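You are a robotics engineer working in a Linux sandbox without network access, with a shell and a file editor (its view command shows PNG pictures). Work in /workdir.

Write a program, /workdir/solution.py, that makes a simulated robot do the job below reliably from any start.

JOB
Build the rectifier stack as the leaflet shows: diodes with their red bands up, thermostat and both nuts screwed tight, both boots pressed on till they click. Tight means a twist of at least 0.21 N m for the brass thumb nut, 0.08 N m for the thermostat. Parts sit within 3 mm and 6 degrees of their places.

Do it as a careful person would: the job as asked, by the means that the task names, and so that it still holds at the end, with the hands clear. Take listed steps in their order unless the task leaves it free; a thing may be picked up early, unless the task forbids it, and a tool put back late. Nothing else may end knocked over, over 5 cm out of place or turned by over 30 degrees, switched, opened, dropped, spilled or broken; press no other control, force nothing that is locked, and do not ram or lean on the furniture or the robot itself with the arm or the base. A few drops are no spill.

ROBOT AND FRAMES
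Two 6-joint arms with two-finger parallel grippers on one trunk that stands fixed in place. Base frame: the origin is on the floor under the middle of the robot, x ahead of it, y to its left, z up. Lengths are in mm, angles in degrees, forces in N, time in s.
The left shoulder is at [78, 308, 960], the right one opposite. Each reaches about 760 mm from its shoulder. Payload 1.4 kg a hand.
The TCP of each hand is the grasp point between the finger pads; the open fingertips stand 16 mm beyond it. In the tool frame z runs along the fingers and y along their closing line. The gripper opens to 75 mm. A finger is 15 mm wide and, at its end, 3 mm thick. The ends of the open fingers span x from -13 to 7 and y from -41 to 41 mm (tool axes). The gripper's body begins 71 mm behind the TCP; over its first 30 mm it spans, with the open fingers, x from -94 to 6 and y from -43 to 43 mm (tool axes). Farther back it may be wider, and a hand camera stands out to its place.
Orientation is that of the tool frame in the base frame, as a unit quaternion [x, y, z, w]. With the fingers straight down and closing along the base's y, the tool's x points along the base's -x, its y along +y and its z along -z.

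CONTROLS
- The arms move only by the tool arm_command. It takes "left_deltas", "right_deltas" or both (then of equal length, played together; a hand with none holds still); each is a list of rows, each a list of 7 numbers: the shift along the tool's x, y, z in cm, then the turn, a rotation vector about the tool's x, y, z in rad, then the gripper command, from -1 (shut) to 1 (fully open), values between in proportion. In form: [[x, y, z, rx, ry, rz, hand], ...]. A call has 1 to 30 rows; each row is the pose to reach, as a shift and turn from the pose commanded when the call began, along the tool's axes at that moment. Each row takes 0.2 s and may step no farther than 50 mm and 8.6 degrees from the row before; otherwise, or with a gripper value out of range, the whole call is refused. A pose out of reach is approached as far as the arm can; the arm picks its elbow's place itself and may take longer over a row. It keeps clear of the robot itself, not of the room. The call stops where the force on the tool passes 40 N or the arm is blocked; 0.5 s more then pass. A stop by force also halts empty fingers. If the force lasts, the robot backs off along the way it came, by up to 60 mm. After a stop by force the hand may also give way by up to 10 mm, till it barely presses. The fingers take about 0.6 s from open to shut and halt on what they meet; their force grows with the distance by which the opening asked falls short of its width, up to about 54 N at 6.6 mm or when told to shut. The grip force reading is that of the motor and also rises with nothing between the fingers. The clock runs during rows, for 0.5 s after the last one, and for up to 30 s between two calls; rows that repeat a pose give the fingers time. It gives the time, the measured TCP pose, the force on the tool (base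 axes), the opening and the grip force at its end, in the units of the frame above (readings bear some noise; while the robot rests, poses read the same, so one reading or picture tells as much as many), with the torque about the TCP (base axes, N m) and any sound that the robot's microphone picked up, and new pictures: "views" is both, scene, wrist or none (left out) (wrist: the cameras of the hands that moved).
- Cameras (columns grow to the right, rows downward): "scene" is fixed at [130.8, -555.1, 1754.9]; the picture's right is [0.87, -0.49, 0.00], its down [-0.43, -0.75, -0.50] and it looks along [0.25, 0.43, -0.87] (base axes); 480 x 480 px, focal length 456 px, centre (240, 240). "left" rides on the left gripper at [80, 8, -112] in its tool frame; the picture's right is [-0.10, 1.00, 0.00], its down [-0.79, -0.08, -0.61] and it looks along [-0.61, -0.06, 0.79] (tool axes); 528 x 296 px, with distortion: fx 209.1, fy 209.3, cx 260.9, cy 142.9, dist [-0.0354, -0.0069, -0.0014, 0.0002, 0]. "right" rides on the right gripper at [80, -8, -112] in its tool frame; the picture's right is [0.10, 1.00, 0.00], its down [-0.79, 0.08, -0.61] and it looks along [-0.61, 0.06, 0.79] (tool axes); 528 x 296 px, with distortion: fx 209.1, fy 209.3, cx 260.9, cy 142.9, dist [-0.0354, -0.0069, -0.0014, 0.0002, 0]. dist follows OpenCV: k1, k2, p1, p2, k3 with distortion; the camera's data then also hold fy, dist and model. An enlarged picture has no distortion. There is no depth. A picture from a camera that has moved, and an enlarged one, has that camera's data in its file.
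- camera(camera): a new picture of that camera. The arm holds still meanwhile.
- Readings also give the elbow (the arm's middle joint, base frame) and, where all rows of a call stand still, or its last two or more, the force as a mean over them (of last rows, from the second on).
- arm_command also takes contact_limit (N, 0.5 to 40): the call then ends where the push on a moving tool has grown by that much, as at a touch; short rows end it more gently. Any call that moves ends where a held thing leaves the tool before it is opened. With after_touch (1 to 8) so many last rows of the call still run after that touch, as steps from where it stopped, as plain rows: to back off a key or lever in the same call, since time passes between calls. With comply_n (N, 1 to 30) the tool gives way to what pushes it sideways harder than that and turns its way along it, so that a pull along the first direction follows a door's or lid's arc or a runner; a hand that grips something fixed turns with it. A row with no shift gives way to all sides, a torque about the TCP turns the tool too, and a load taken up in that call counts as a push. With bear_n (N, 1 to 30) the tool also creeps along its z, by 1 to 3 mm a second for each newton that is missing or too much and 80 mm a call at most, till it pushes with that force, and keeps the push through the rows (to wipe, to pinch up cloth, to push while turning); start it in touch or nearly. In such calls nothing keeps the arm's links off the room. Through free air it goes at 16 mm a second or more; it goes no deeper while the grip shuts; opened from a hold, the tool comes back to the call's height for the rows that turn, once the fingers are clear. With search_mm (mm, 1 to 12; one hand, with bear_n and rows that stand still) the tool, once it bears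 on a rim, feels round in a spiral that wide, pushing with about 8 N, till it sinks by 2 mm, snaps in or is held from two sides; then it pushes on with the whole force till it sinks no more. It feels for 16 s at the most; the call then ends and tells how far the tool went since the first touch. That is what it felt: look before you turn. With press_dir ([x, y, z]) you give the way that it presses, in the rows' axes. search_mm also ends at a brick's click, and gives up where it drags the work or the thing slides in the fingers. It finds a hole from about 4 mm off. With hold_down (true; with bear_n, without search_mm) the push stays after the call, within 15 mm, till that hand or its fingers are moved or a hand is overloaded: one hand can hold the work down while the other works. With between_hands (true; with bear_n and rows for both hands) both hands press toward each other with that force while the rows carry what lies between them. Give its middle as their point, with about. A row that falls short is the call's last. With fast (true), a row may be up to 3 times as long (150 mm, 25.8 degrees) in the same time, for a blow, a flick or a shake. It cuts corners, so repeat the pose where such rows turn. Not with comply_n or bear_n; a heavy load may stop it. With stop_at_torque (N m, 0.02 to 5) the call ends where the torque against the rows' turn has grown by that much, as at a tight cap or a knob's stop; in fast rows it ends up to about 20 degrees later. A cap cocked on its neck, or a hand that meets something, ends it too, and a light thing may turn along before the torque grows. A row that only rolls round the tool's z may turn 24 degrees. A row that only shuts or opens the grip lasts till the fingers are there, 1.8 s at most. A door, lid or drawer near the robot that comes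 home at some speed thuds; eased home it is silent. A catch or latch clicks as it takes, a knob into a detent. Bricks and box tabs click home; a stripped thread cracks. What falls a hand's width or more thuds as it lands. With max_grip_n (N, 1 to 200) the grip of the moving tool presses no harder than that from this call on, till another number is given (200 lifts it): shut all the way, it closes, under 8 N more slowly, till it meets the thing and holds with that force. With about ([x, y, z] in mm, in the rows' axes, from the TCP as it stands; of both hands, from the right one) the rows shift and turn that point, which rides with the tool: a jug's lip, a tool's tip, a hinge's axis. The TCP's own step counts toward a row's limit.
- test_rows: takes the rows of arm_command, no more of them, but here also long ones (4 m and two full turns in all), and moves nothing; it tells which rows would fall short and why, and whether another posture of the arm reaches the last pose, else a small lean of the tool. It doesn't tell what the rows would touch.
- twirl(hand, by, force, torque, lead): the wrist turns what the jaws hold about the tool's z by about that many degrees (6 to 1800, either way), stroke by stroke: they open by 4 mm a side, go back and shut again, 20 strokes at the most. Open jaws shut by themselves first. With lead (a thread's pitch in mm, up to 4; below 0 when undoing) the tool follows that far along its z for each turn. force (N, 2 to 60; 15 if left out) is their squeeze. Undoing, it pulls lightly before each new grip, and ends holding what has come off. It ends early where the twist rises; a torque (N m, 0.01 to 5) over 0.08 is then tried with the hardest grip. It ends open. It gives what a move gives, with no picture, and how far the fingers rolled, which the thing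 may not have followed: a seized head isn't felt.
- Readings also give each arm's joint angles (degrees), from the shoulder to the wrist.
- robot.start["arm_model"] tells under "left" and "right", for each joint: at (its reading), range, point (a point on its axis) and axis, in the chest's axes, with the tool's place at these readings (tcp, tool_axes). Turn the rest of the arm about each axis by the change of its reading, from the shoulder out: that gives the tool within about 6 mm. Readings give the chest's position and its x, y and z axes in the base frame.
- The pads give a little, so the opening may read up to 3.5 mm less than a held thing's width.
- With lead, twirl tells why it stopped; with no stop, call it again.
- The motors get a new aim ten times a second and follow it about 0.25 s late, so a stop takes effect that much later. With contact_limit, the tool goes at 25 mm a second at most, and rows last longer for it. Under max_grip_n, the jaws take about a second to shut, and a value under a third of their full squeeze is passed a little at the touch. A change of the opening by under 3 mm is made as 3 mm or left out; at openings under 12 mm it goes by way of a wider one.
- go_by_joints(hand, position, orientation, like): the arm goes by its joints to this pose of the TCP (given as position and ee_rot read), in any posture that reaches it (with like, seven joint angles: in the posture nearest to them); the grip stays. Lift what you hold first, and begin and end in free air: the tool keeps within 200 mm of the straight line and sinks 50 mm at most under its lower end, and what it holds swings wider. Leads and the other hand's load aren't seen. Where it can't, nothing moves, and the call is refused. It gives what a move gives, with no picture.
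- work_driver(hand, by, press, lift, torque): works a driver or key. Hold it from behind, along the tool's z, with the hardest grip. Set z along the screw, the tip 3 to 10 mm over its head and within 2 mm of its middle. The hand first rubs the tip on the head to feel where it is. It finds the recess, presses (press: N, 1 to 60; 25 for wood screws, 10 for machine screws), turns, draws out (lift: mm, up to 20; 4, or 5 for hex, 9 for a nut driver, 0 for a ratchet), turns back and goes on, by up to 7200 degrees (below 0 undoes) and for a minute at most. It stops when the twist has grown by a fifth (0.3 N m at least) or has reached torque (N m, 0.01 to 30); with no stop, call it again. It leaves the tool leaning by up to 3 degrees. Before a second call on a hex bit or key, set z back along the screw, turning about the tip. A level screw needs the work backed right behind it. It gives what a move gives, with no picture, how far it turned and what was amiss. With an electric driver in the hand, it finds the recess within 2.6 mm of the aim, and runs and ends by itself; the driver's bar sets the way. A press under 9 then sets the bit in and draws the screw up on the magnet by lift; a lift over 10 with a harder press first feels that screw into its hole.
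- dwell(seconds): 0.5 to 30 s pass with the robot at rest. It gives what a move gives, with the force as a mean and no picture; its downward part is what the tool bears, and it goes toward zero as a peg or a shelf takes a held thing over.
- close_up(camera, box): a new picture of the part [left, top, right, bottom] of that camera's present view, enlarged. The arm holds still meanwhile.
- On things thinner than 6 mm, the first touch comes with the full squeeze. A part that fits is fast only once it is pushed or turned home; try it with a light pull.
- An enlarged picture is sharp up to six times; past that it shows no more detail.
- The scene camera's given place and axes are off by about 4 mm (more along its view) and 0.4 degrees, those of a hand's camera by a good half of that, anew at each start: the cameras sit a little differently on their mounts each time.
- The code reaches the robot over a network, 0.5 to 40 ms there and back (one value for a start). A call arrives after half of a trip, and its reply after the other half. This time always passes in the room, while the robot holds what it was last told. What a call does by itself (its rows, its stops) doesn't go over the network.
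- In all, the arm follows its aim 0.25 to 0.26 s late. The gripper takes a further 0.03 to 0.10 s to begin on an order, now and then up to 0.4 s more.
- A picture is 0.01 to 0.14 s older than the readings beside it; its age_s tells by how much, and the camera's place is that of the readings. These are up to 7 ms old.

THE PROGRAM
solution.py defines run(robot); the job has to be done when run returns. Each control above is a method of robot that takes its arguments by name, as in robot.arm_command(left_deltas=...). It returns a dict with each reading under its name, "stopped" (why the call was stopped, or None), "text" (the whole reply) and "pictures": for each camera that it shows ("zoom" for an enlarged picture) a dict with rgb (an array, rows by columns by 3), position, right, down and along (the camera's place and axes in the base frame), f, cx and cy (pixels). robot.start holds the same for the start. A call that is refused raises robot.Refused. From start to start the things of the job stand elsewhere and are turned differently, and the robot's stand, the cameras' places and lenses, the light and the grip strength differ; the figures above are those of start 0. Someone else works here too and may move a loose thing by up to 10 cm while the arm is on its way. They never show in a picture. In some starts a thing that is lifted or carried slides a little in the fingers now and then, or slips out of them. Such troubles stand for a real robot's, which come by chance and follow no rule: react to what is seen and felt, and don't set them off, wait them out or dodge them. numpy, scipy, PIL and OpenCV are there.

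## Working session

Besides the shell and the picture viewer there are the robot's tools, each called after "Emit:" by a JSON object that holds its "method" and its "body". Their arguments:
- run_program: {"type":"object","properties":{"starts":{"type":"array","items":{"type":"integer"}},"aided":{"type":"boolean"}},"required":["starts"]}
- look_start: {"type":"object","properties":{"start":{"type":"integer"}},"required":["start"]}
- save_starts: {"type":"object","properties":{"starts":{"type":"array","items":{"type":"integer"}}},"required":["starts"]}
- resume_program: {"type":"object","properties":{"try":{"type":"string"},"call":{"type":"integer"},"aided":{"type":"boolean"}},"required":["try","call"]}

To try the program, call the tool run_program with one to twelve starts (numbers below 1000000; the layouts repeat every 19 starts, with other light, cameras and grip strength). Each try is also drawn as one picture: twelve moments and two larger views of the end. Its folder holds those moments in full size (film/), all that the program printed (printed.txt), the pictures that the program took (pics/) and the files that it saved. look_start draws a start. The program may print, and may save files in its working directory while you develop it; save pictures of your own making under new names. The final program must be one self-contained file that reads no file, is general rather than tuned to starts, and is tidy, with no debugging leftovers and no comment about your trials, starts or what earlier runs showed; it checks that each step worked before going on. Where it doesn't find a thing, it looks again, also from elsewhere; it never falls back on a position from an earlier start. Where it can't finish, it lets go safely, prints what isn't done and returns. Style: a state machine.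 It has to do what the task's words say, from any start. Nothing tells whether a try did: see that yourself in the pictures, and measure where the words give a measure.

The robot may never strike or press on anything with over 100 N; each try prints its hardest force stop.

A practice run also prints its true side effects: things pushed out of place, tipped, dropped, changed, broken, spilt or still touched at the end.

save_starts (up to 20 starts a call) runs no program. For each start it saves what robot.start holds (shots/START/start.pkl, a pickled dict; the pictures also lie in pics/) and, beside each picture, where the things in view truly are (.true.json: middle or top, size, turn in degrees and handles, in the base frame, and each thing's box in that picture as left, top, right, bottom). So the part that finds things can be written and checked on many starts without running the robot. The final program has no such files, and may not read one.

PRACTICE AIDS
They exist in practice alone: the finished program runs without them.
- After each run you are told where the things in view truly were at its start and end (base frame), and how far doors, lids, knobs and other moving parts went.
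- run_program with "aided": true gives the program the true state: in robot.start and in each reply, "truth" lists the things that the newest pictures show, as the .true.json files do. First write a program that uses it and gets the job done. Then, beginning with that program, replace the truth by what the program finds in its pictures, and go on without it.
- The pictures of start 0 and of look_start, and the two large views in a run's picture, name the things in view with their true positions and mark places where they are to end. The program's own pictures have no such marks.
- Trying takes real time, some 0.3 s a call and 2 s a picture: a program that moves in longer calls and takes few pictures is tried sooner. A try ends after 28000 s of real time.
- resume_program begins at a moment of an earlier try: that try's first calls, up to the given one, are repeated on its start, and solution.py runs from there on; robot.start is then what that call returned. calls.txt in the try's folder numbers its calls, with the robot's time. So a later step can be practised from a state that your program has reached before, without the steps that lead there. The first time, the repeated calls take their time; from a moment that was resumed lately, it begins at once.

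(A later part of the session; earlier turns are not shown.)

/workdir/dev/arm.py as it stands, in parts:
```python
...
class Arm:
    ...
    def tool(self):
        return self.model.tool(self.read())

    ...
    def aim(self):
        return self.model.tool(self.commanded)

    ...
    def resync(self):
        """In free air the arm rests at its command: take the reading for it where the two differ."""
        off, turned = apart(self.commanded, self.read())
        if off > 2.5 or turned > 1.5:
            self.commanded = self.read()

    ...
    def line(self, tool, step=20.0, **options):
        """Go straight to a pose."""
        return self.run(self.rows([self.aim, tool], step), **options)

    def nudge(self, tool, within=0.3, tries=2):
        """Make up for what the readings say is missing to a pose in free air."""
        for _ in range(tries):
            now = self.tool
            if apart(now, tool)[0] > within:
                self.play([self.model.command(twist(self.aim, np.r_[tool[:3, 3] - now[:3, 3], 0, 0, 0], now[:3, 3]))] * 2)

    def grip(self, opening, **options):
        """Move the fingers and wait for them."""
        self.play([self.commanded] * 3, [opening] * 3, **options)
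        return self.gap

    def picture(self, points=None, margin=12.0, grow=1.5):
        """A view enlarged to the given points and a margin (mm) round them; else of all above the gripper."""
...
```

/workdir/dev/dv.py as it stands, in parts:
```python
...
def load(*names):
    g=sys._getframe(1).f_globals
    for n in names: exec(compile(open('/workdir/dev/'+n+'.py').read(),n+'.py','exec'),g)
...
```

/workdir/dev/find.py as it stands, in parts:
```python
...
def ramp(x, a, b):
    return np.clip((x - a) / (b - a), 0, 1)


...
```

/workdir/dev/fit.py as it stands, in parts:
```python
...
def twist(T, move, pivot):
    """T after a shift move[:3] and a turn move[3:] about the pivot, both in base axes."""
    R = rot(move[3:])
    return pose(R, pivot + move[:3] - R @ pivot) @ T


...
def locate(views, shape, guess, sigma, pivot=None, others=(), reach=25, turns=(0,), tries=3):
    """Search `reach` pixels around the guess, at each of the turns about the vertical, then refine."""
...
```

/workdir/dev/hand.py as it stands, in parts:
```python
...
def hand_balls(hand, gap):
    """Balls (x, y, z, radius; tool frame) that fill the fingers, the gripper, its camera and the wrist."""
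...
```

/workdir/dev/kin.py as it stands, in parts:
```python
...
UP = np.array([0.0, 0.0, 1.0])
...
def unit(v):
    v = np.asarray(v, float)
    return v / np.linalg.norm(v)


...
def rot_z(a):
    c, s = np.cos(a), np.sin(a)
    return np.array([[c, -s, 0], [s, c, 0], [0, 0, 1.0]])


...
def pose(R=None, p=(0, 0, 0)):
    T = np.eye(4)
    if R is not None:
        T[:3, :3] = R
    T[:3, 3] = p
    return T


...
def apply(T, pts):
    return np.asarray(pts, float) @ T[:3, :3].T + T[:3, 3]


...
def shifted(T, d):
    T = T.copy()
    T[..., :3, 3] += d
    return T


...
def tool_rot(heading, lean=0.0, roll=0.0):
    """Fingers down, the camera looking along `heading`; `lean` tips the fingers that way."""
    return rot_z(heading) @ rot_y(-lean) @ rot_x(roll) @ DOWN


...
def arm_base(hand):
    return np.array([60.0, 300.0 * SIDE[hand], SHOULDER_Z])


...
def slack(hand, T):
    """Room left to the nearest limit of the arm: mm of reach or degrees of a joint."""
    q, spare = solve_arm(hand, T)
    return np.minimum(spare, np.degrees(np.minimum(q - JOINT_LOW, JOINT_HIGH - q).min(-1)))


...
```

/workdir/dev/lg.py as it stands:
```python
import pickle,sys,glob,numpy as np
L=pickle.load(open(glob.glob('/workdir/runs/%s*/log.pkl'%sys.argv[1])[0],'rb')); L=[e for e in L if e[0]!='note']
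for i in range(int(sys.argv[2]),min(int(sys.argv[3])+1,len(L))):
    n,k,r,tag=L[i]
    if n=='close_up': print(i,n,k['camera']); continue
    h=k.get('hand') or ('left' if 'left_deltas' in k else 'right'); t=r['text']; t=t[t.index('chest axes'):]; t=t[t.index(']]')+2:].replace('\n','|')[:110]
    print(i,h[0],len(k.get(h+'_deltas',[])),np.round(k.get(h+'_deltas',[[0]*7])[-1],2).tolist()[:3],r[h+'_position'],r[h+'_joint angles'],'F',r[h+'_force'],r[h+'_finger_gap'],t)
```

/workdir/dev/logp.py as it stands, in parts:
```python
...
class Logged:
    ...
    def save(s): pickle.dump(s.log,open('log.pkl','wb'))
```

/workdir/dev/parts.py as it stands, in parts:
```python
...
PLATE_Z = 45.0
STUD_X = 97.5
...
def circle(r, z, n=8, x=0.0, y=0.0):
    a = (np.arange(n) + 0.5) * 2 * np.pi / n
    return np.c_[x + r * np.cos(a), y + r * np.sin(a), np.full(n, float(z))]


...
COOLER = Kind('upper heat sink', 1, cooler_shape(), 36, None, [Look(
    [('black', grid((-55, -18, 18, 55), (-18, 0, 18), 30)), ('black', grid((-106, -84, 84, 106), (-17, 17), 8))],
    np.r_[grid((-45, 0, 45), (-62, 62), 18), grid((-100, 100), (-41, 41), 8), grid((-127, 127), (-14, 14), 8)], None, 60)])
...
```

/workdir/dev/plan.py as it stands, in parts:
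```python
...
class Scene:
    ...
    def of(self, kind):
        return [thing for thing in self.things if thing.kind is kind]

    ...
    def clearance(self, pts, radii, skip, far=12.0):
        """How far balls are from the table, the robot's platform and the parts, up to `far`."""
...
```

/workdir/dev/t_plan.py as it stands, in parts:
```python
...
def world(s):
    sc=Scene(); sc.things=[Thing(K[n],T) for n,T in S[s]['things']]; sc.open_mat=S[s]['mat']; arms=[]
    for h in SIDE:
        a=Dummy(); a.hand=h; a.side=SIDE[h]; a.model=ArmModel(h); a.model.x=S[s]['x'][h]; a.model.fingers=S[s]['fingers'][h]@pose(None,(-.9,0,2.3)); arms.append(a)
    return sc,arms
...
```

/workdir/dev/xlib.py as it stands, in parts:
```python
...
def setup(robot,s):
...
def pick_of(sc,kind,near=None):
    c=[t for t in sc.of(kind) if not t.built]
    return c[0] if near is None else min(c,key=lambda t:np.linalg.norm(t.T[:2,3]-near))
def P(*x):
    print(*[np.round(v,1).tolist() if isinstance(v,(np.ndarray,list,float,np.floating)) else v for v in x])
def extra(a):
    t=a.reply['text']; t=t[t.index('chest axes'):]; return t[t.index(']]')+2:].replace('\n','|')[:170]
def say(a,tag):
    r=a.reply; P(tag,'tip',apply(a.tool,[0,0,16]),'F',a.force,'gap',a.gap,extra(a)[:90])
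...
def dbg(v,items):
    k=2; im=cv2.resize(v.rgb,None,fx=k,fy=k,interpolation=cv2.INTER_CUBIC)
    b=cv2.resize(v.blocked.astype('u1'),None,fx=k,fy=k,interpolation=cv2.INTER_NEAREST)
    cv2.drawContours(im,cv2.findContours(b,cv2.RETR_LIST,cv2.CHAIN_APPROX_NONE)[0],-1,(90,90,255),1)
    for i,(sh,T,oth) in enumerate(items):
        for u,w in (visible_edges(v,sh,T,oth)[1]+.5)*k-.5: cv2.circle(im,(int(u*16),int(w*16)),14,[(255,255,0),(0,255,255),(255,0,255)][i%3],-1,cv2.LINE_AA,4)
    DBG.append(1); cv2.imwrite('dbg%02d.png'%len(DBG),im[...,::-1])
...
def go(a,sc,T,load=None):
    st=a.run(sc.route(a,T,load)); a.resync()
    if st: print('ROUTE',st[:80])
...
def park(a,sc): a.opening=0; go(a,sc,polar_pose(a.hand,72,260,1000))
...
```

View /workdir/start0/pics/000_scene.png

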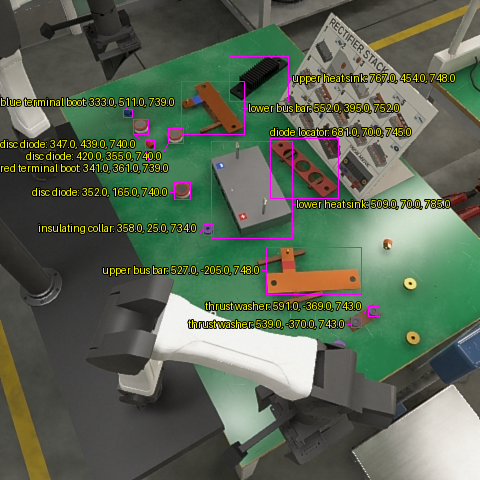

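```bash
cd /workdir/dev; cat dv.py sheet.py t_lay.py; ls /workdir /workdir/runs | head -80; ls /workdir/runs/001*/pics | head -20; cat /workdir/shots/0/pics/000_scene.true.json | head -c 1500
```

```text
import pickle,cv2,glob,sys,os,json
import numpy as np
np.set_printoptions(precision=2,suppress=True,linewidth=180)
from sheet import sheet
def load(*names):
    g=sys._getframe(1).f_globals
    for n in names: exec(compile(open('/workdir/dev/'+n+'.py').read(),n+'.py','exec'),g)
def campose(p):
    R=np.c_[p['right'],p['down'],p['along']]; u,_,vt=np.linalg.svd(R)
    T=np.eye(4);T[:3,:3]=u@vt;T[:3,3]=p['position'];return T
def draw(view,items,k=2,ve=None):
    im=cv2.resize(view.rgb,None,fx=k,fy=k,interpolation=cv2.INTER_CUBIC)
    b=cv2.resize(view.blocked.astype('u1'),None,fx=k,fy=k,interpolation=cv2.INTER_NEAREST)
    cs,_=cv2.findContours(b,cv2.RETR_LIST,cv2.CHAIN_APPROX_NONE); cv2.drawContours(im,cs,-1,(90,90,255),1)
    cols=[(255,255,0),(0,255,255),(255,0,255),(255,255,255)]
    for i,px in enumerate(items):
        for u,v in (px+.5)*k-.5: cv2.circle(im,(int(round(u*16)),int(round(v*16))),12,cols[i%4],-1,cv2.LINE_AA,4)
    return im
import sys,glob
from PIL import Image, ImageDraw
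def sheet(ims,cols,out='/tmp/a.png',scale=1,labels=None):
    ims=[Image.open(i) if isinstance(i,str) else (i if isinstance(i,Image.Image) else Image.fromarray(i)) for i in ims]
    w=int(max(i.width for i in ims)*scale);h=int(max(i.height for i in ims)*scale)
    W=Image.new('RGB',(w*cols,h*((len(ims)+cols-1)//cols)))
    for k,i in enumerate(ims):
        i=i.convert('RGB').resize((int(i.width*scale),int(i.height*scale)),Image.LANCZOS)
        if labels: ImageDraw.Draw(i).text((3,3),str(labels[k]),fill=(255,255,0))
        W.paste(i,((k%cols)*w,(k//cols)*h))
    W.save(out)
if __name__=='__main__':
    sheet(sys.argv[3:],int(sys.argv[1]),scale=float(sys.argv[2]),labels=[f.split('/')[-1] for f in sys.argv[3:]])
from data import *
load('kin','fit','parts','hand','arm','find')
W=pickle.load(open('layouts.pkl','rb'))
K={k.name:k for k in LOOSE_KINDS+(BASE,)}
col={'lower bar':(80,80,255),'upper bar':(255,120,60),'locator':(200,0,0),'upper heat sink':(30,30,30),'diode':(255,80,80),'collar':(160,60,220),'nut':(220,190,40),'thermostat':(255,140,0),'blue boot':(0,0,255),'red boot':(255,0,0),'washer':(120,130,170),'sleeve':(255,255,255),'lower heat sink':(170,170,170)}
ims=[]
for s in range(19):
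    sc=0.36; im=np.full((int(800*sc),int(1500*sc),3),(60,130,80),'u1')
    def px(p): return np.c_[(750-p[:,1])*sc,(800-p[:,0])*sc]
    for h in SIDE:
        c=px(arm_base(h)[None])[0].astype(int)
        for r in (490,650): cv2.circle(im,tuple(map(int,c)),int(r*sc),(90,170,110),1)
    for n,T in W[s]:
        sh=K[n].shape
        for b in sh.boxes:
            P=apply(T,[(b[0],b[1],b[5]),(b[3],b[1],b[5]),(b[3],b[4],b[5]),(b[0],b[4],b[5])])
            cv2.fillConvexPoly(im,(px(P)*16).astype('i4'),col[n],cv2.LINE_AA,4)
        for x,y,r,z0,z1 in sh.drums:
            P=apply(T,np.r_[circle(r,z0,12,x,y),circle(r,z1,12,x,y)])
            cv2.fillConvexPoly(im,cv2.convexHull((px(P)*16).astype('i4')),col[n] if K[n].radius else (0,0,0),cv2.LINE_AA,4)
    cv2.putText(im,str(s),(4,20),0,.7,(255,255,0),2); ims.append(im)
sheet(ims[:12],3,'/tmp/a.png'); sheet(ims[12:],3,'/tmp/b.png')
/workdir:
dev
pics
runs
shots
solution.py
start0

/workdir/runs:
002_start15
003_start0
004_start0
005_start12
005_start16
006_start17
007_start0
007_start1
007_start2
007_start3
007_start4
007_start5
007_start6
007_start7
007_start8
007_start9
009_start0
009_start13
010_start1
010_start2
010_start3
010_start4
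010_start5
010_start6
010_start7
010_start8
010_start9
011_start10
011_start11
011_start12
011_start14
011_start15
011_start16
011_start17
011_start18
012_start2
013_start2
014_start2
015_start2
016_start2
017_start2
018_start2
{"time_s": 0.0, "things": [{"name": "lower heat sink", "centre": [509.0, 70.0, 785.0], "size": [240.0, 140.0, 110.0], "yaw": -99.0, "tilt": 0, "foot_top_z": [730.0, 840.0], "box": [211, 141, 292, 238]}, {"name": "lower bus bar", "centre": [552.0, 395.0, 752.0], "size": [226.0, 117.0, 20.0], "yaw": -90.0, "tilt": 0, "foot_top_z": [742.0, 762.0], "box": [181, 81, 244, 134]}, {"name": "upper bus bar", "centre": [527.0, -205.0, 748.0], "size": [226.0, 117.0, 20.0], "yaw": 154.0, "tilt": 5, "foot_top_z": [730.0, 765.0], "box": [266, 247, 361, 294]}, {"name": "diode locator", "centre": [681.0, 70.0, 745.0], "size": [226.0, 54.0, 6.0], "yaw": -82.0, "tilt": 0, "foot_top_z": [742.0, 748.0], "box": [270, 138, 338, 198]}, {"name": "disc diode", "centre": [420.0, 355.0, 740.0], "size": [42.0, 42.0, 20.0], "yaw": -126.0, "tilt": 0, "foot_top_z": [730.0, 750.0], "box": [168, 128, 183, 143]}, {"name": "disc diode", "centre": [347.0, 439.0, 740.0], "size": [42.0, 42.0, 20.0], "yaw": 25.0, "tilt": 0, "foot_top_z": [730.0, 750.0], "box": [133, 119, 148, 134]}, {"name": "disc diode", "centre": [352.0, 165.0, 740.0], "size": [42.0, 42.0, 20.0], "yaw": -121.0, "tilt": 0, "foot_top_z": [730.0, 750.0], "box": [174, 182, 190, 199]}, {"name": "upper heat sink", "centre": [767.0, 454.0, 748.0], "size": [226.0, 54.0, 36.0], "yaw": 18.0, "tilt": 0, "foot_top_z": [730.0, 766.0], "box": [229, 56, 288, 101]}, {"name": "stud sleeve", "centre": [405.0, -368.0, 748.0], "size": [14.0, 14.0, 36.0], "yaw": 154.ls: cannot access '/workdir/runs/001*/pics': No such file or directory
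```

```bash
cd /workdir/dev; python t_lay.py; ls -la /tmp/*.png
```

```text
-rw-r--r-- 1 agent agent  147767 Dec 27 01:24 /tmp/a.png
-rw-r--r-- 1 agent agent   93120 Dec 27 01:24 /tmp/b.png
-rw-r--r-- 1 agent agent 3522611 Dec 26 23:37 /tmp/sheet0.png
-rw-r--r-- 1 agent agent 3432269 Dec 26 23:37 /tmp/sheet1.png
-rw-r--r-- 1 agent agent 3585108 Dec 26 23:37 /tmp/sheet2.png
-rw-r--r-- 1 agent agent  638416 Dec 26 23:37 /tmp/sheet3.png
```

```bash
ls /workdir/pics | head -30
```

```text
(no output)
```

View /tmp/a.png

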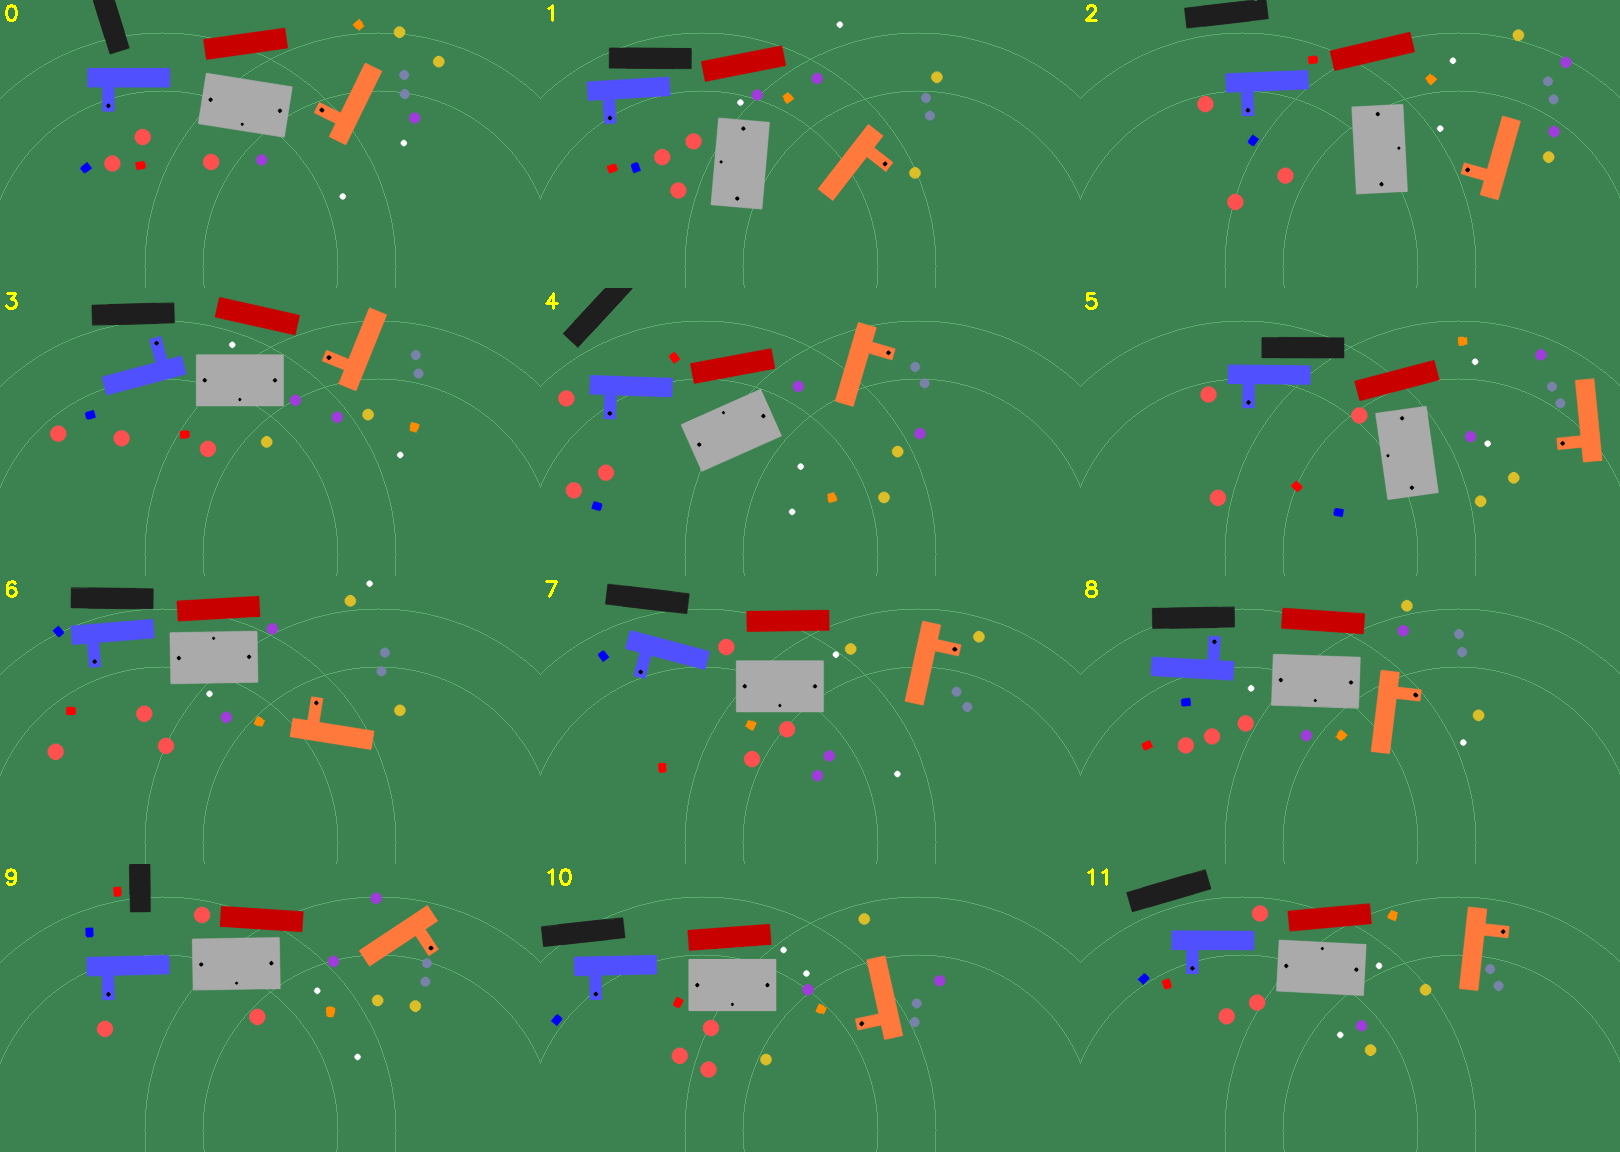

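View /tmp/b.png

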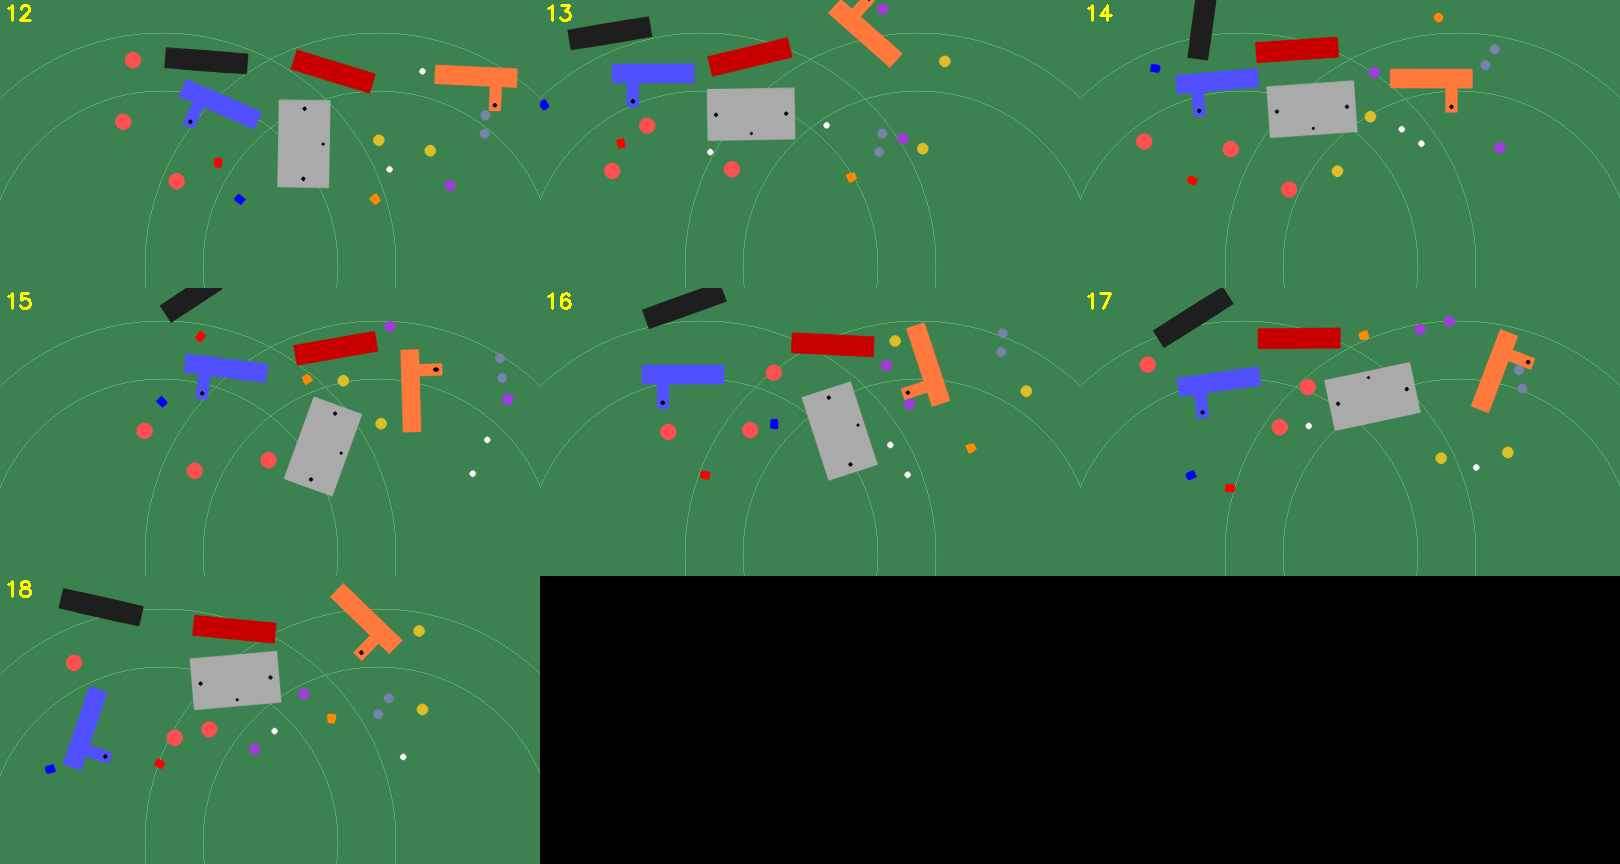

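```bash
cd /workdir/dev; python lg.py 017 176 183 | cut -c1-230; echo; python lg.py 018 1 4 | cut -c1-230; python - <<'E'
from t_plan import *
for s in range(19):
    sc,arms=world(s); t=sc.of(COOLER)[0]; b=arm_base('left')[:2]
    H=apply(t.T,[(-97.5,0,0),(97.5,0,0)]); rad=unit(t.T[:2,3]-b)
    print(s,'r %.0f holes %s angle %.0f'%(np.linalg.norm(t.T[:2,3]-b),np.sort(np.linalg.norm(H[:,:2]-b,axis=1)).round(),np.degrees(np.arccos(abs(rad@t.T[:2,0])))),end=' | ')
E
```

```text
176 r 2 [0.04, -0.0, -0.01] [396.1, -85.0, 859.1] [30.4, 38.0, 0.0, 81.1, 57.8, 90.8, 23.5] F [-1.0, 1.1, -4.7] 49.7 
177 r 15 [0.25, -0.04, 4.41] [395.8, -85.5, 856.2] [30.4, 38.1, 0.0, 81.6, 57.2, 90.8, 23.5] F [-0.6, -0.3, -5.3] 49.7 |stopped in row 3 (right hand): the force on the tool changed by as much as was asked; the commanded pose now 
178 r 2 [0.0, 0.0, 0.0] [396.2, -86.9, 815.4] [29.8, 40.9, 0.0, 86.7, 48.9, 89.7, 22.6] F [-2.1, 0.3, 2.1] 49.5 
179 r 1 [0.0, -0.0, 0.06] [396.3, -86.7, 815.7] [29.7, 40.7, 0.0, 87.0, 48.5, 89.5, 22.8] F [-3.6, -0.4, -1.1] 49.5 |stopped in row 1 (right hand): the force on the tool changed by as much as was asked; the commanded pose now 
180 r 3 [0.0, 0.0, 0.0] [396.3, -87.3, 815.5] [29.6, 40.6, 0.0, 87.1, 48.5, 89.4, 22.7] F [-0.3, 0.1, 0.0] 57.4 
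181 r 8 [-0.23, 0.14, -4.11] [396.1, -87.5, 855.0] [29.6, 37.5, 0.0, 82.9, 55.9, 89.4, 22.7] F [0.0, 0.0, -1.5] 57.4 
182 close_up right
183 r 22 [30.08, -41.59, -17.65] [141.4, -544.2, 1003.7] [-71.7, 7.5, 0.0, 91.4, 82.2, 89.3, -2.1] F [1.1, -1.8, 0.0] 0.0 

1 r 22 [30.08, -41.59, -17.65] [333.8, 131.6, 795.5] [60.1, 79.9, 0.0, 16.3, 83.7, 84.1, -63.6] F [-1.3, -1.8, 1.2] 0.0 
2 l 25 [0.69, -63.4, 19.04] [733.8, 347.2, 791.5] [-3.3, 72.4, 0.0, 46.0, 10.3, 93.7, 2.2] F [-10.0, -0.4, 1.1] 0.0 
3 l 2 [0.0, 0.0, 0.0] [734.3, 346.6, 787.5] [-3.2, 73.0, 0.0, 45.9, 9.8, 93.7, 2.2] F [-5.1, -0.1, 2.7] 0.0 
4 l 1 [-0.67, -0.45, -0.61] [732.9, 342.7, 792.1] [-2.9, 71.7, 0.0, 47.4, 9.5, 93.7, 2.5] F [7.2, 0.2, -0.4] 0.0 
0 r 729 holes [632. 826.] angle 5 | 1 r 587 holes [570. 619.] angle 75 | 2 r 699 holes [700. 711.] angle 87 | 3 r 666 holes [664. 683.] angle 84 | 4 r 738 holes [704. 783.] angle 66 | 5 r 598 holes [578. 632.] angle 74 | 6 r 698 holes [685. 725.] angle 78 | 7 r 704 holes [677. 742.] angle 71 | 8 r 639 holes [626. 665.] angle 78 | 9 r 723 holes [626. 820.] angle 4 | 10 r 646 holes [613. 691.] angle 66 | 11 r 697 holes [703. 705.] angle 90 | 12 r 590 holes [585. 611.] angle 82 | 13 r 700 holes [687. 727.] angle 78 | 14 r 702 holes [609. 796.] angle 16 | 15 r 718 holes [657. 787.] angle 48 | 16 r 687 holes [667. 719.] angle 75 | 17 r 690 holes [662. 730.] angle 69 | 18 r 677 holes [639. 728.] angle 63 | 
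```

```bash
cd /workdir/runs; head -3 017_start2/calls.txt | cut -c1-200; sed -n '88,93p;270,275p' 017_start2/calls.txt | cut -c1-160; ls 017_start2 | tr '\n' ' ' | cut -c1-300; grep checkpoint 017_start2/printed.txt; sed -n '270,275p' 018_start2/calls.txt | cut -c1-160
```

```text
1 3.4 s arm_command
2 6.7 s arm_command
3 8.6 s arm_command
88 149.8 s arm_command
89 149.8 s close_up
90 153.1 s arm_command
91 157.9 s arm_command
92 157.9 s close_up
93 160.0 s arm_command
270 561.0 s arm_command
271 563.2 s arm_command
272 563.2 s close_up
273 571.6 s arm_command
274 577.8 s arm_command
275 577.9 s close_up
calls.txt dbg01.png dbg02.png dbg03.png dbg04.png dbg05.png dbg06.png dbg07.png dbg08.png dbg09.png dbg10.png dbg11.png dbg12.png dbg13.png dbg14.png dbg15.png dbg16.png dbg17.png dbg18.png dbg19.png dbg20.png dbg21.png dbg22.png dbg23.png dbg24.png dbg25.png dbg26.png dbg27.png dbg28.png dbg29.png 
checkpoint a1 19
checkpoint a2 36
checkpoint a3 56
checkpoint a4 91
checkpoint a5 109
checkpoint a6 126
checkpoint a7 146
checkpoint a8 182
checkpoint a9 217
270 556.5 s arm_command
271 558.6 s arm_command
272 558.6 s close_up
273 560.5 s arm_command
274 566.1 s arm_command
275 567.0 s arm_command
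```

```bash
cd /workdir/dev; python - <<'E'
import pickle
L=pickle.load(open('/workdir/runs/018_start2/log.pkl','rb'))
print(L[0][2]['text'][:900]); print('-----'); print(L[1][2]['text'][:1200]); print(L[1][2]['stopped'])
import numpy as np
print(np.round(L[1][1]['right_deltas'],2)[:8])
E
cat /workdir/runs/018_start2/printed.txt | head -20
```

```text
1.52 times; it has an f, cx and cy of its own
-----
time: 560.5
left_position: [141.3, 552.2, 1000.8]
left_ee_rot: [-0.582, 0.813, 0.019, -0.003]
left_force: [0.9, -0.2, -0.2]
left_wrist_torque: [0.01, 0.02, 0.02]
left_finger_gap: 0.0
left_grip_force: 38.6
left_joint angles: [-71.0, 7.2, 0.0, 92.0, 79.7, 91.9, 0.2]
left_elbow: [76.8, 350.0, 1222.2]
right_position: [333.8, 131.6, 795.5]
right_ee_rot: [0.881, -0.471, -0.051, -0.002]
right_force: [-1.3, -1.8, 1.2]
right_wrist_torque: [0.02, -0.03, -0.01]
right_finger_gap: 0.0
right_grip_force: 38.5
right_joint angles: [60.1, 79.9, 0.0, 16.3, 83.7, 84.1, -63.6]
right_elbow: [198.9, -57.0, 1006.0]
right hand out of reach, approached as far as the arm can: row 3 (row 3: the arm can't take that pose from this posture; short by 24.0 mm and 2.0 degrees)
right joints allow a turn about the tool's z of: [0.0, -50.0]
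chest position: [-0.2, -0.0, 960.0]
chest axes: [[1.0, 0.0, 0.0], [0.0, 1.0, 0.0], [0.0, 0.0, 1.0]]
None
[[-0.000e+00  0.000e+00 -0.000e+00 -0.000e+00 -0.000e+00 -0.000e+00
  -1.000e+00]
 [-3.700e-01 -1.320e+00 -3.500e-01  0.000e+00  0.000e+00  3.000e-02
  -1.000e+00]
 [-1.000e+00 -3.990e+00 -1.060e+00  1.000e-02  0.000e+00  8.000e-02
  -1.000e+00]
 [-1.460e+00 -7.290e+00 -1.930e+00  1.000e-02  0.000e+00  1.400e-01
  -1.000e+00]
 [-1.630e+00 -1.062e+01 -2.830e+00  2.000e-02  1.000e-02  2.000e-01
  -1.000e+00]
 [-1.500e+00 -1.394e+01 -3.740e+00  2.000e-02  1.000e-02  2.700e-01
  -1.000e+00]
 [-1.020e+00 -1.722e+01 -4.680e+00  3.000e-02  1.000e-02  3.300e-01
  -1.000e+00]
 [-2.400e-01 -2.044e+01 -5.620e+00  3.000e-02  1.000e-02  4.000e-01
  -1.000e+00]]
top 0 [-0.1, 4.6, 1.1] [-5.1, -0.1, 2.7]
top 3 [1.5, -0.6, 6.4] [8.3, -1.0, -1.6]
top 6 [0.6, 0.9, 7.0] [-2.5, -0.9, 0.3]
drag 6 [-4.8, 2.3, -2.1] [3.9, 0.4, 4.5] 
moved 0.8 [-2.4, -0.5, 1.5]
drag 14 [5.6, 2.9, -7.1] [3.1, 0.9, 8.9] 
moved 0.8 [-0.6, 1.2, -0.9]
checkpoint b 20
```

```bash
cd /workdir/runs; for r in 016 017 018; do cut -d' ' -f1,4 ${r}_start2/calls.txt > /tmp/$r.txt; done; diff <(head -272 /tmp/017.txt) <(head -272 /tmp/018.txt) | head -5; paste <(cut -d' ' -f1,2 017_start2/calls.txt) <(cut -d' ' -f2 018_start2/calls.txt) | awk 'NR>88 && NR<274 && NR%12==0'; python - <<'E'
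import pickle
L=pickle.load(open('/workdir/runs/018_start2/log.pkl','rb'))
s=L[0][2]; print(s.keys()); print(s.get('right_position'),s.get('right_ee_rot')); print(s['pictures']['zoom']['position'])
L=pickle.load(open('/workdir/runs/017_start2/log.pkl','rb')); L=[e for e in L if e[0]!='note']
print(L[182][2]['pictures']['zoom']['position'], L[181][2]['right_ee_rot'])
E
```

```text
96 163.4	163.4
108 201.9	201.9
120 220.2	220.2
132 247.8	247.8
144 286.6	286.6
156 321.8	321.8
168 338.4	338.4
180 365.6	365.6
192 388.3	388.3
204 405.1	405.1
216 422.8	422.8
228 444.7	444.7
240 492.6	492.6
252 511.4	511.7
264 533.2	529.2
dict_keys(['stopped', 'text', 'time', 'left_position', 'left_ee_rot', 'left_force', 'left_wrist_torque', 'left_finger_gap', 'left_grip_force', 'left_joint angles', 'left_elbow', 'right_position', 'right_ee_rot', 'right_force', 'right_wrist_torque', 'right_finger_gap', 'right_grip_force', 'right_joint angles', 'right_elbow', 'chest position', 'chest axes', '1.52 times; it has an f, cx and cy of its own', 'pictures', 'arm_model'])
[320.5, 115.7, 789.4] [0.888, -0.458, -0.051, 0.004]
[383.1  51.2 893.9]
[ 312.3 -109.3  962.3] [-0.061, 0.998, 0.018, 0.026]
```

```bash
cd /workdir/dev; cat > x6.py <<'E'

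def tip_edges():
    t=np.linspace(0,1,33)[:,None]
    end=np.array([(6.5,-2.6,16),(6.5,2.6,16),(-5.5,2.6,16),(-5.5,-2.6,16)])
    back=np.array([(6.5,-5.4,0),(6.5,5.4,0),(-21.5,5.4,0),(-21.5,-5.4,0)])
    return np.vstack([a+t*(b-a) for a,b in list(zip(end,back))+list(zip(end,np.roll(end,1,0)))])
def poke(R,bore):
    pts=tip_edges()@R.T; low=pts[:,2].min()
    for depth in np.arange(7,0.5,-.5):
        c,r=cv2.minEnclosingCircle(pts[pts[:,2]<low+depth,:2].astype('f4'))
        if r<bore-1: break
    return pose(R,(-c[0],-c[1],-low-depth)),depth
def pokes(a,sc,t,hole,bore):
    az=np.arctan2(*(hole-arm_base(a.hand))[1::-1]); out=[]
    B=hand_balls(a.hand,0); B=B[B[:,2]<0]
    for dh in (-20,-10,0,10,20):
        for lean in range(0,62,4):
            for spin in range(-90,91,15):
                G,d=poke(tool_rot(az+np.radians(dh),np.radians(lean))@rot_z(np.radians(spin)),bore); T=shifted(G,hole)
                sl=min(a.model.slack(T),a.model.slack(shifted(T,UP*20)))
                if sl<3: continue
                room=sc.clearance(apply(T,B[:,:3]),B[:,3],[]).min()
                if room>4: out.append((-d+(lean/30)**2+3*ramp(sl,16,0)**2+3*ramp(room,12,2),dh,lean,spin,d,sl,room,T))
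    return sorted(out,key=lambda o:o[0])
def run(robot):
    robot=Logged(robot)
    try:
        arms,sc=setup(robot,2); a=arms['left']; t=pick_of(sc,COOLER); a.opening=0
        for it in range(2):
            s=1 if (t.T[1,0]>0)==(it==0) else -1
            hole=apply(t.T,[s*STUD_X,0,9.8]); o=pokes(a,sc,t,hole,7.3)[0]; P(*o[:7]); T=o[7]
            go(a,sc,shifted(T,UP*20)); v=a.picture(apply(t.T,circle(40,10,8,s*STUD_X-s*15))); f=locate([v],t.kind.shape,t.T,(3,3,1.5,1,1,1.5),hole,reach=12); dbg(v,[(t.kind.shape,f.T,())])
            d=apply(f.T,[s*STUD_X,0,9.8])-hole; P('look',f.share,d); T=shifted(T,d); t.T=f.T
            a.line(shifted(T,UP*10),step=5); a.nudge(shifted(T,UP*10)); a.line(shifted(a.aim,-UP*10),step=3); P('in',a.tool[:3,3]-T[:3,3],a.force)
            v=a.picture(apply(t.T,circle(20,10,8,s*STUD_X))); dbg(v,[])
            for k in range(2):
                a.line(shifted(a.aim,(-30,0,0)),step=6); P('drag',a.tool[:3,3]-T[:3,3],a.force,extra(a))
            a.line(shifted(a.aim,UP*40)); a.resync(); v=a.picture(); back=np.r_[T[:3,3]-a.tool[:3,3]]
            G=[twist(t.T,np.r_[-60*k,0,0,0,0,np.sign(t.T[1,0])*s*60*k/L],hole) for L in (140,200) for k in (0,.5,1)]
            f=max((locate([v],t.kind.shape,g,(8,8,2,1,1,5),reach=20,turns=(-4,0,4)) for g in G),key=lambda f:f.share); dbg(v,[(t.kind.shape,f.T,())])
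            P('moved',f.share,apply(f.T,[s*STUD_X,0,0])-apply(t.T,[s*STUD_X,0,0]),apply(f.T,[-s*STUD_X,0,0])-apply(t.T,[-s*STUD_X,0,0])); t.T=f.T
        park(a,sc)
        b=sc.base; a=arms['right']; s=1 if b.T[0,0]<0 else -1
        stud=apply(b.T,[s*STUD_X,0,PLATE_Z+22]); az=np.arctan2(*(stud-arm_base(a.hand))[1::-1])
        T=pose(tool_rot(az,.5),stud); T=T@pose(None,(0,0,-8)); a.opening=30; go(a,sc,T@pose(None,(0,0,-30))); a.line(T,step=8); a.grip(0,max_grip_n=200); say(a,'stud')
        for k in range(3):
            a.line(shifted(a.aim,(-10,-15,0)),step=5); P('tow',a.tool[:3,3]-T[:3,3],a.force,a.gap,extra(a))
        a.grip(30); a.line(a.aim@pose(None,(0,0,-40)))
    finally: robot.save()
E
./mk.sh kin.py fit.py parts.py hand.py arm.py find.py plan.py logp.py xlib.py x6.py
```

```text
(no output)
```

Emit:
{"method": "resume_program", "body": {"try": "010_start2", "call": 90}}

```text
start 2: the program ran to its end; ended at 212 s after 31 calls; force stops 0; side effects: none; picture: runs/019_start2/film.png
truly, at the start (base frame, mm): lower heat sink middle [387.0, -81.0, 785.0], turned 3.0 degrees; lower bus bar middle [538.0, 231.0, 752.0], turned -87.0 degrees; upper bus bar middle [374.0, -385.0, 747.0], turned 165.0 degrees; diode locator middle [657.0, -60.0, 745.0], turned -77.0 degrees; disc diode middle [506.0, 402.0, 740.0], turned 152.0 degrees; disc diode middle [311.0, 178.0, 740.0], turned 143.0 degrees; disc diode middle [237.0, 316.0, 740.0], turned 146.0 degrees; upper heat sink middle [757.0, 346.0, 748.0], turned -82.0 degrees; stud sleeve middle [447.0, -249.0, 748.0], turned -160.0 degrees; insulating collar middle [635.0, -599.0, 734.0], turned 177.0 degrees; thrust washer middle [531.0, -564.0, 743.0], turned -70.0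 degrees; stud sleeve middle [636.0, -284.0, 748.0], turned -71.0 degrees; insulating collar middle [441.0, -567.0, 734.0], turned 84.0 degrees; thrust washer middle [579.0, -546.0, 743.0], turned -70.0 degrees; blue terminal boot middle [407.0, 268.0, 739.0], turned -32.0 degrees; red terminal boot middle [632.0, 105.0, 739.0], turned 98.0 degrees
truly, at the end (base frame, mm): lower heat sink middle [360.0, -110.0, 785.0], turned 12.0 degrees; lower bus bar middle [538.0, 231.0, 752.0], turned -87.0 degrees; upper bus bar middle [374.0, -385.0, 747.0], turned 165.0 degrees; diode locator middle [657.0, -60.0, 745.0], turned -77.0 degrees; disc diode middle [506.0, 402.0, 740.0], turned 152.0 degrees; disc diode middle [311.0, 178.0, 740.0], turned 143.0 degrees; disc diode middle [237.0, 316.0, 740.0], turned 146.0 degrees; upper heat sink middle [748.0, 346.0, 748.0], turned -81.0 degrees; stud sleeve middle [447.0, -249.0, 748.0], turned -160.0 degrees; insulating collar middle [635.0, -599.0, 734.0], turned 177.0 degrees; thrust washer middle [531.0, -564.0, 743.0], turned -70.0 degrees; stud sleeve middle [636.0, -284.0, 748.0], turned -71.0 degrees; insulating collar middle [441.0, -567.0, 734.0], turned 84.0 degrees; thrust washer middle [579.0, -546.0, 743.0], turned -70.0 degrees; red terminal boot middle [632.0, 105.0, 739.0], turned 98.0 degrees; brass thumb nut middle [709.0, -466.0, 737.0], turned 114.0 degrees
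-0.4 -20 48 45 4.5 13.5 7.2
look 0.7 [-2.8, 0.2, 1.3]
in [-0.3, -0.5, -0.4] [-0.3, 0.6, 0.8]
drag [-23.4, -0.2, 4.8] [5.8, -0.3, 0.1] 
drag [-61.3, -0.7, -2.8] [4.2, 0.4, -1.2] 
moved 0.8 [-9.1, -1.7, 1.1] [0.8, 0.0, 1.2]
0.2 -10 52 45 4.5 16.1 6.3
look 0.9 [-1.0, 0.7, -2.1]
in [-0.4, 0.3, -0.1] [-10.7, 1.0, 1.4]
drag [-25.1, 0.6, 5.0] [4.3, 0.1, -0.8] 
drag [-60.7, 1.1, -2.0] [6.4, 0.2, -3.5] 
moved 0.8 [-7.9, -1.5, 0.3] [6.2, 0.7, -4.9]
stud tip [294.8, -82.4, 790.5] F [-1.3, 0.6, 1.6] gap 7.7 
tow [-3.2, -11.9, 1.0] [-0.6, -0.1, -1.0] 7.7 
tow [-13.3, -27.0, 1.0] [4.0, 3.1, -2.1] 7.7 
tow [-23.7, -43.0, 0.9] [4.3, 4.7, 0.6] 7.7
```

```bash
cd /workdir/dev; python lg.py 019 1 9 | cut -c1-200;  python lg.py 019 24 31 | cut -c1-200; python sheet.py 2 0.6 ../runs/019_start2/dbg0[1-6].png
```

```text
1 l 26 [-8.04, -60.62, 20.93] [737.6, 443.4, 775.2] [-12.3, 79.4, 0.0, 36.6, 16.1, 75.7, -59.1] F [-9.4, -2.6, 1.8] 0.0 
2 close_up left
3 l 2 [0.57, -0.63, 0.36] [734.5, 443.6, 763.8] [-12.4, 79.6, 0.0, 38.5, 14.2, 75.6, -59.2] F [5.6, 0.8, -1.1] 0.0 
4 l 2 [-0.3, 0.25, 0.0] [738.6, 442.8, 769.6] [-12.2, 80.1, 0.0, 36.4, 15.2, 75.7, -59.2] F [-6.0, -1.2, 1.2] 0.0 
5 l 2 [0.21, -0.25, 0.06] [735.3, 442.2, 762.9] [-12.3, 80.0, 0.0, 37.9, 14.4, 75.7, -59.2] F [5.2, -0.1, -0.7] 0.0 
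6 l 7 [0.52, -0.56, 0.65] [736.6, 442.3, 756.3] [-12.3, 81.0, 0.0, 37.6, 13.3, 75.7, -59.2] F [-0.3, 0.6, 0.8] 0.0 
7 close_up left
8 l 8 [1.12, -1.62, -2.23] [713.7, 443.1, 761.4] [-12.9, 71.1, 0.0, 58.1, 1.3, 74.8, -60.0] F [5.8, -0.3, 0.1] 0.0 
9 l 8 [1.13, -1.63, -2.24] [676.0, 443.3, 753.2] [-13.7, 64.2, 0.0, 73.1, -4.5, 74.7, -60.4] F [4.2, 0.4, -1.2] 0.0 
24 r 27 [35.83, 28.36, 18.83] [281.4, -103.5, 826.6] [41.3, 3.0, 0.0, 140.8, 9.3, 88.5, -4.0] F [0.7, 0.3, 1.3] 30.1 
25 r 7 [-0.05, -0.06, 3.02] [292.1, -93.8, 800.4] [41.4, 10.8, 0.0, 139.9, 2.5, 88.6, -3.9] F [-0.8, -1.9, 1.0] 30.1 
26 r 3 [0.0, 0.0, 0.0] [291.7, -92.4, 799.7] [41.3, 10.9, 0.0, 140.2, 1.9, 88.0, -3.9] F [-1.3, 0.6, 1.6] 7.7 
27 r 7 [1.59, -0.31, -0.81] [286.7, -104.6, 800.1] [40.4, 8.1, 0.0, 144.0, -0.3, 88.1, -5.0] F [-0.6, -0.1, -1.0] 7.7 
28 r 7 [1.59, -0.31, -0.81] [276.3, -119.6, 800.2] [39.3, 4.8, 0.0, 147.8, -0.5, 87.5, -6.0] F [4.0, 3.1, -2.1] 7.7 
29 r 7 [1.59, -0.3, -0.81] [265.7, -135.5, 800.2] [37.8, 1.2, 0.0, 151.6, -0.4, 86.7, -7.5] F [4.3, 4.7, 0.6] 7.7 
30 r 3 [0.0, 0.0, 0.0] [263.4, -137.9, 799.9] [37.6, 0.8, 0.0, 151.8, 0.4, 86.5, -7.4] F [0.2, 1.6, -0.2] 29.7 
31 r 6 [0.06, 0.09, -4.05] [249.3, -150.9, 835.5] [37.1, -11.3, 0.0, 151.3, 13.3, 86.3, -7.7] F [1.6, 1.0, 0.2] 29.7 
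```

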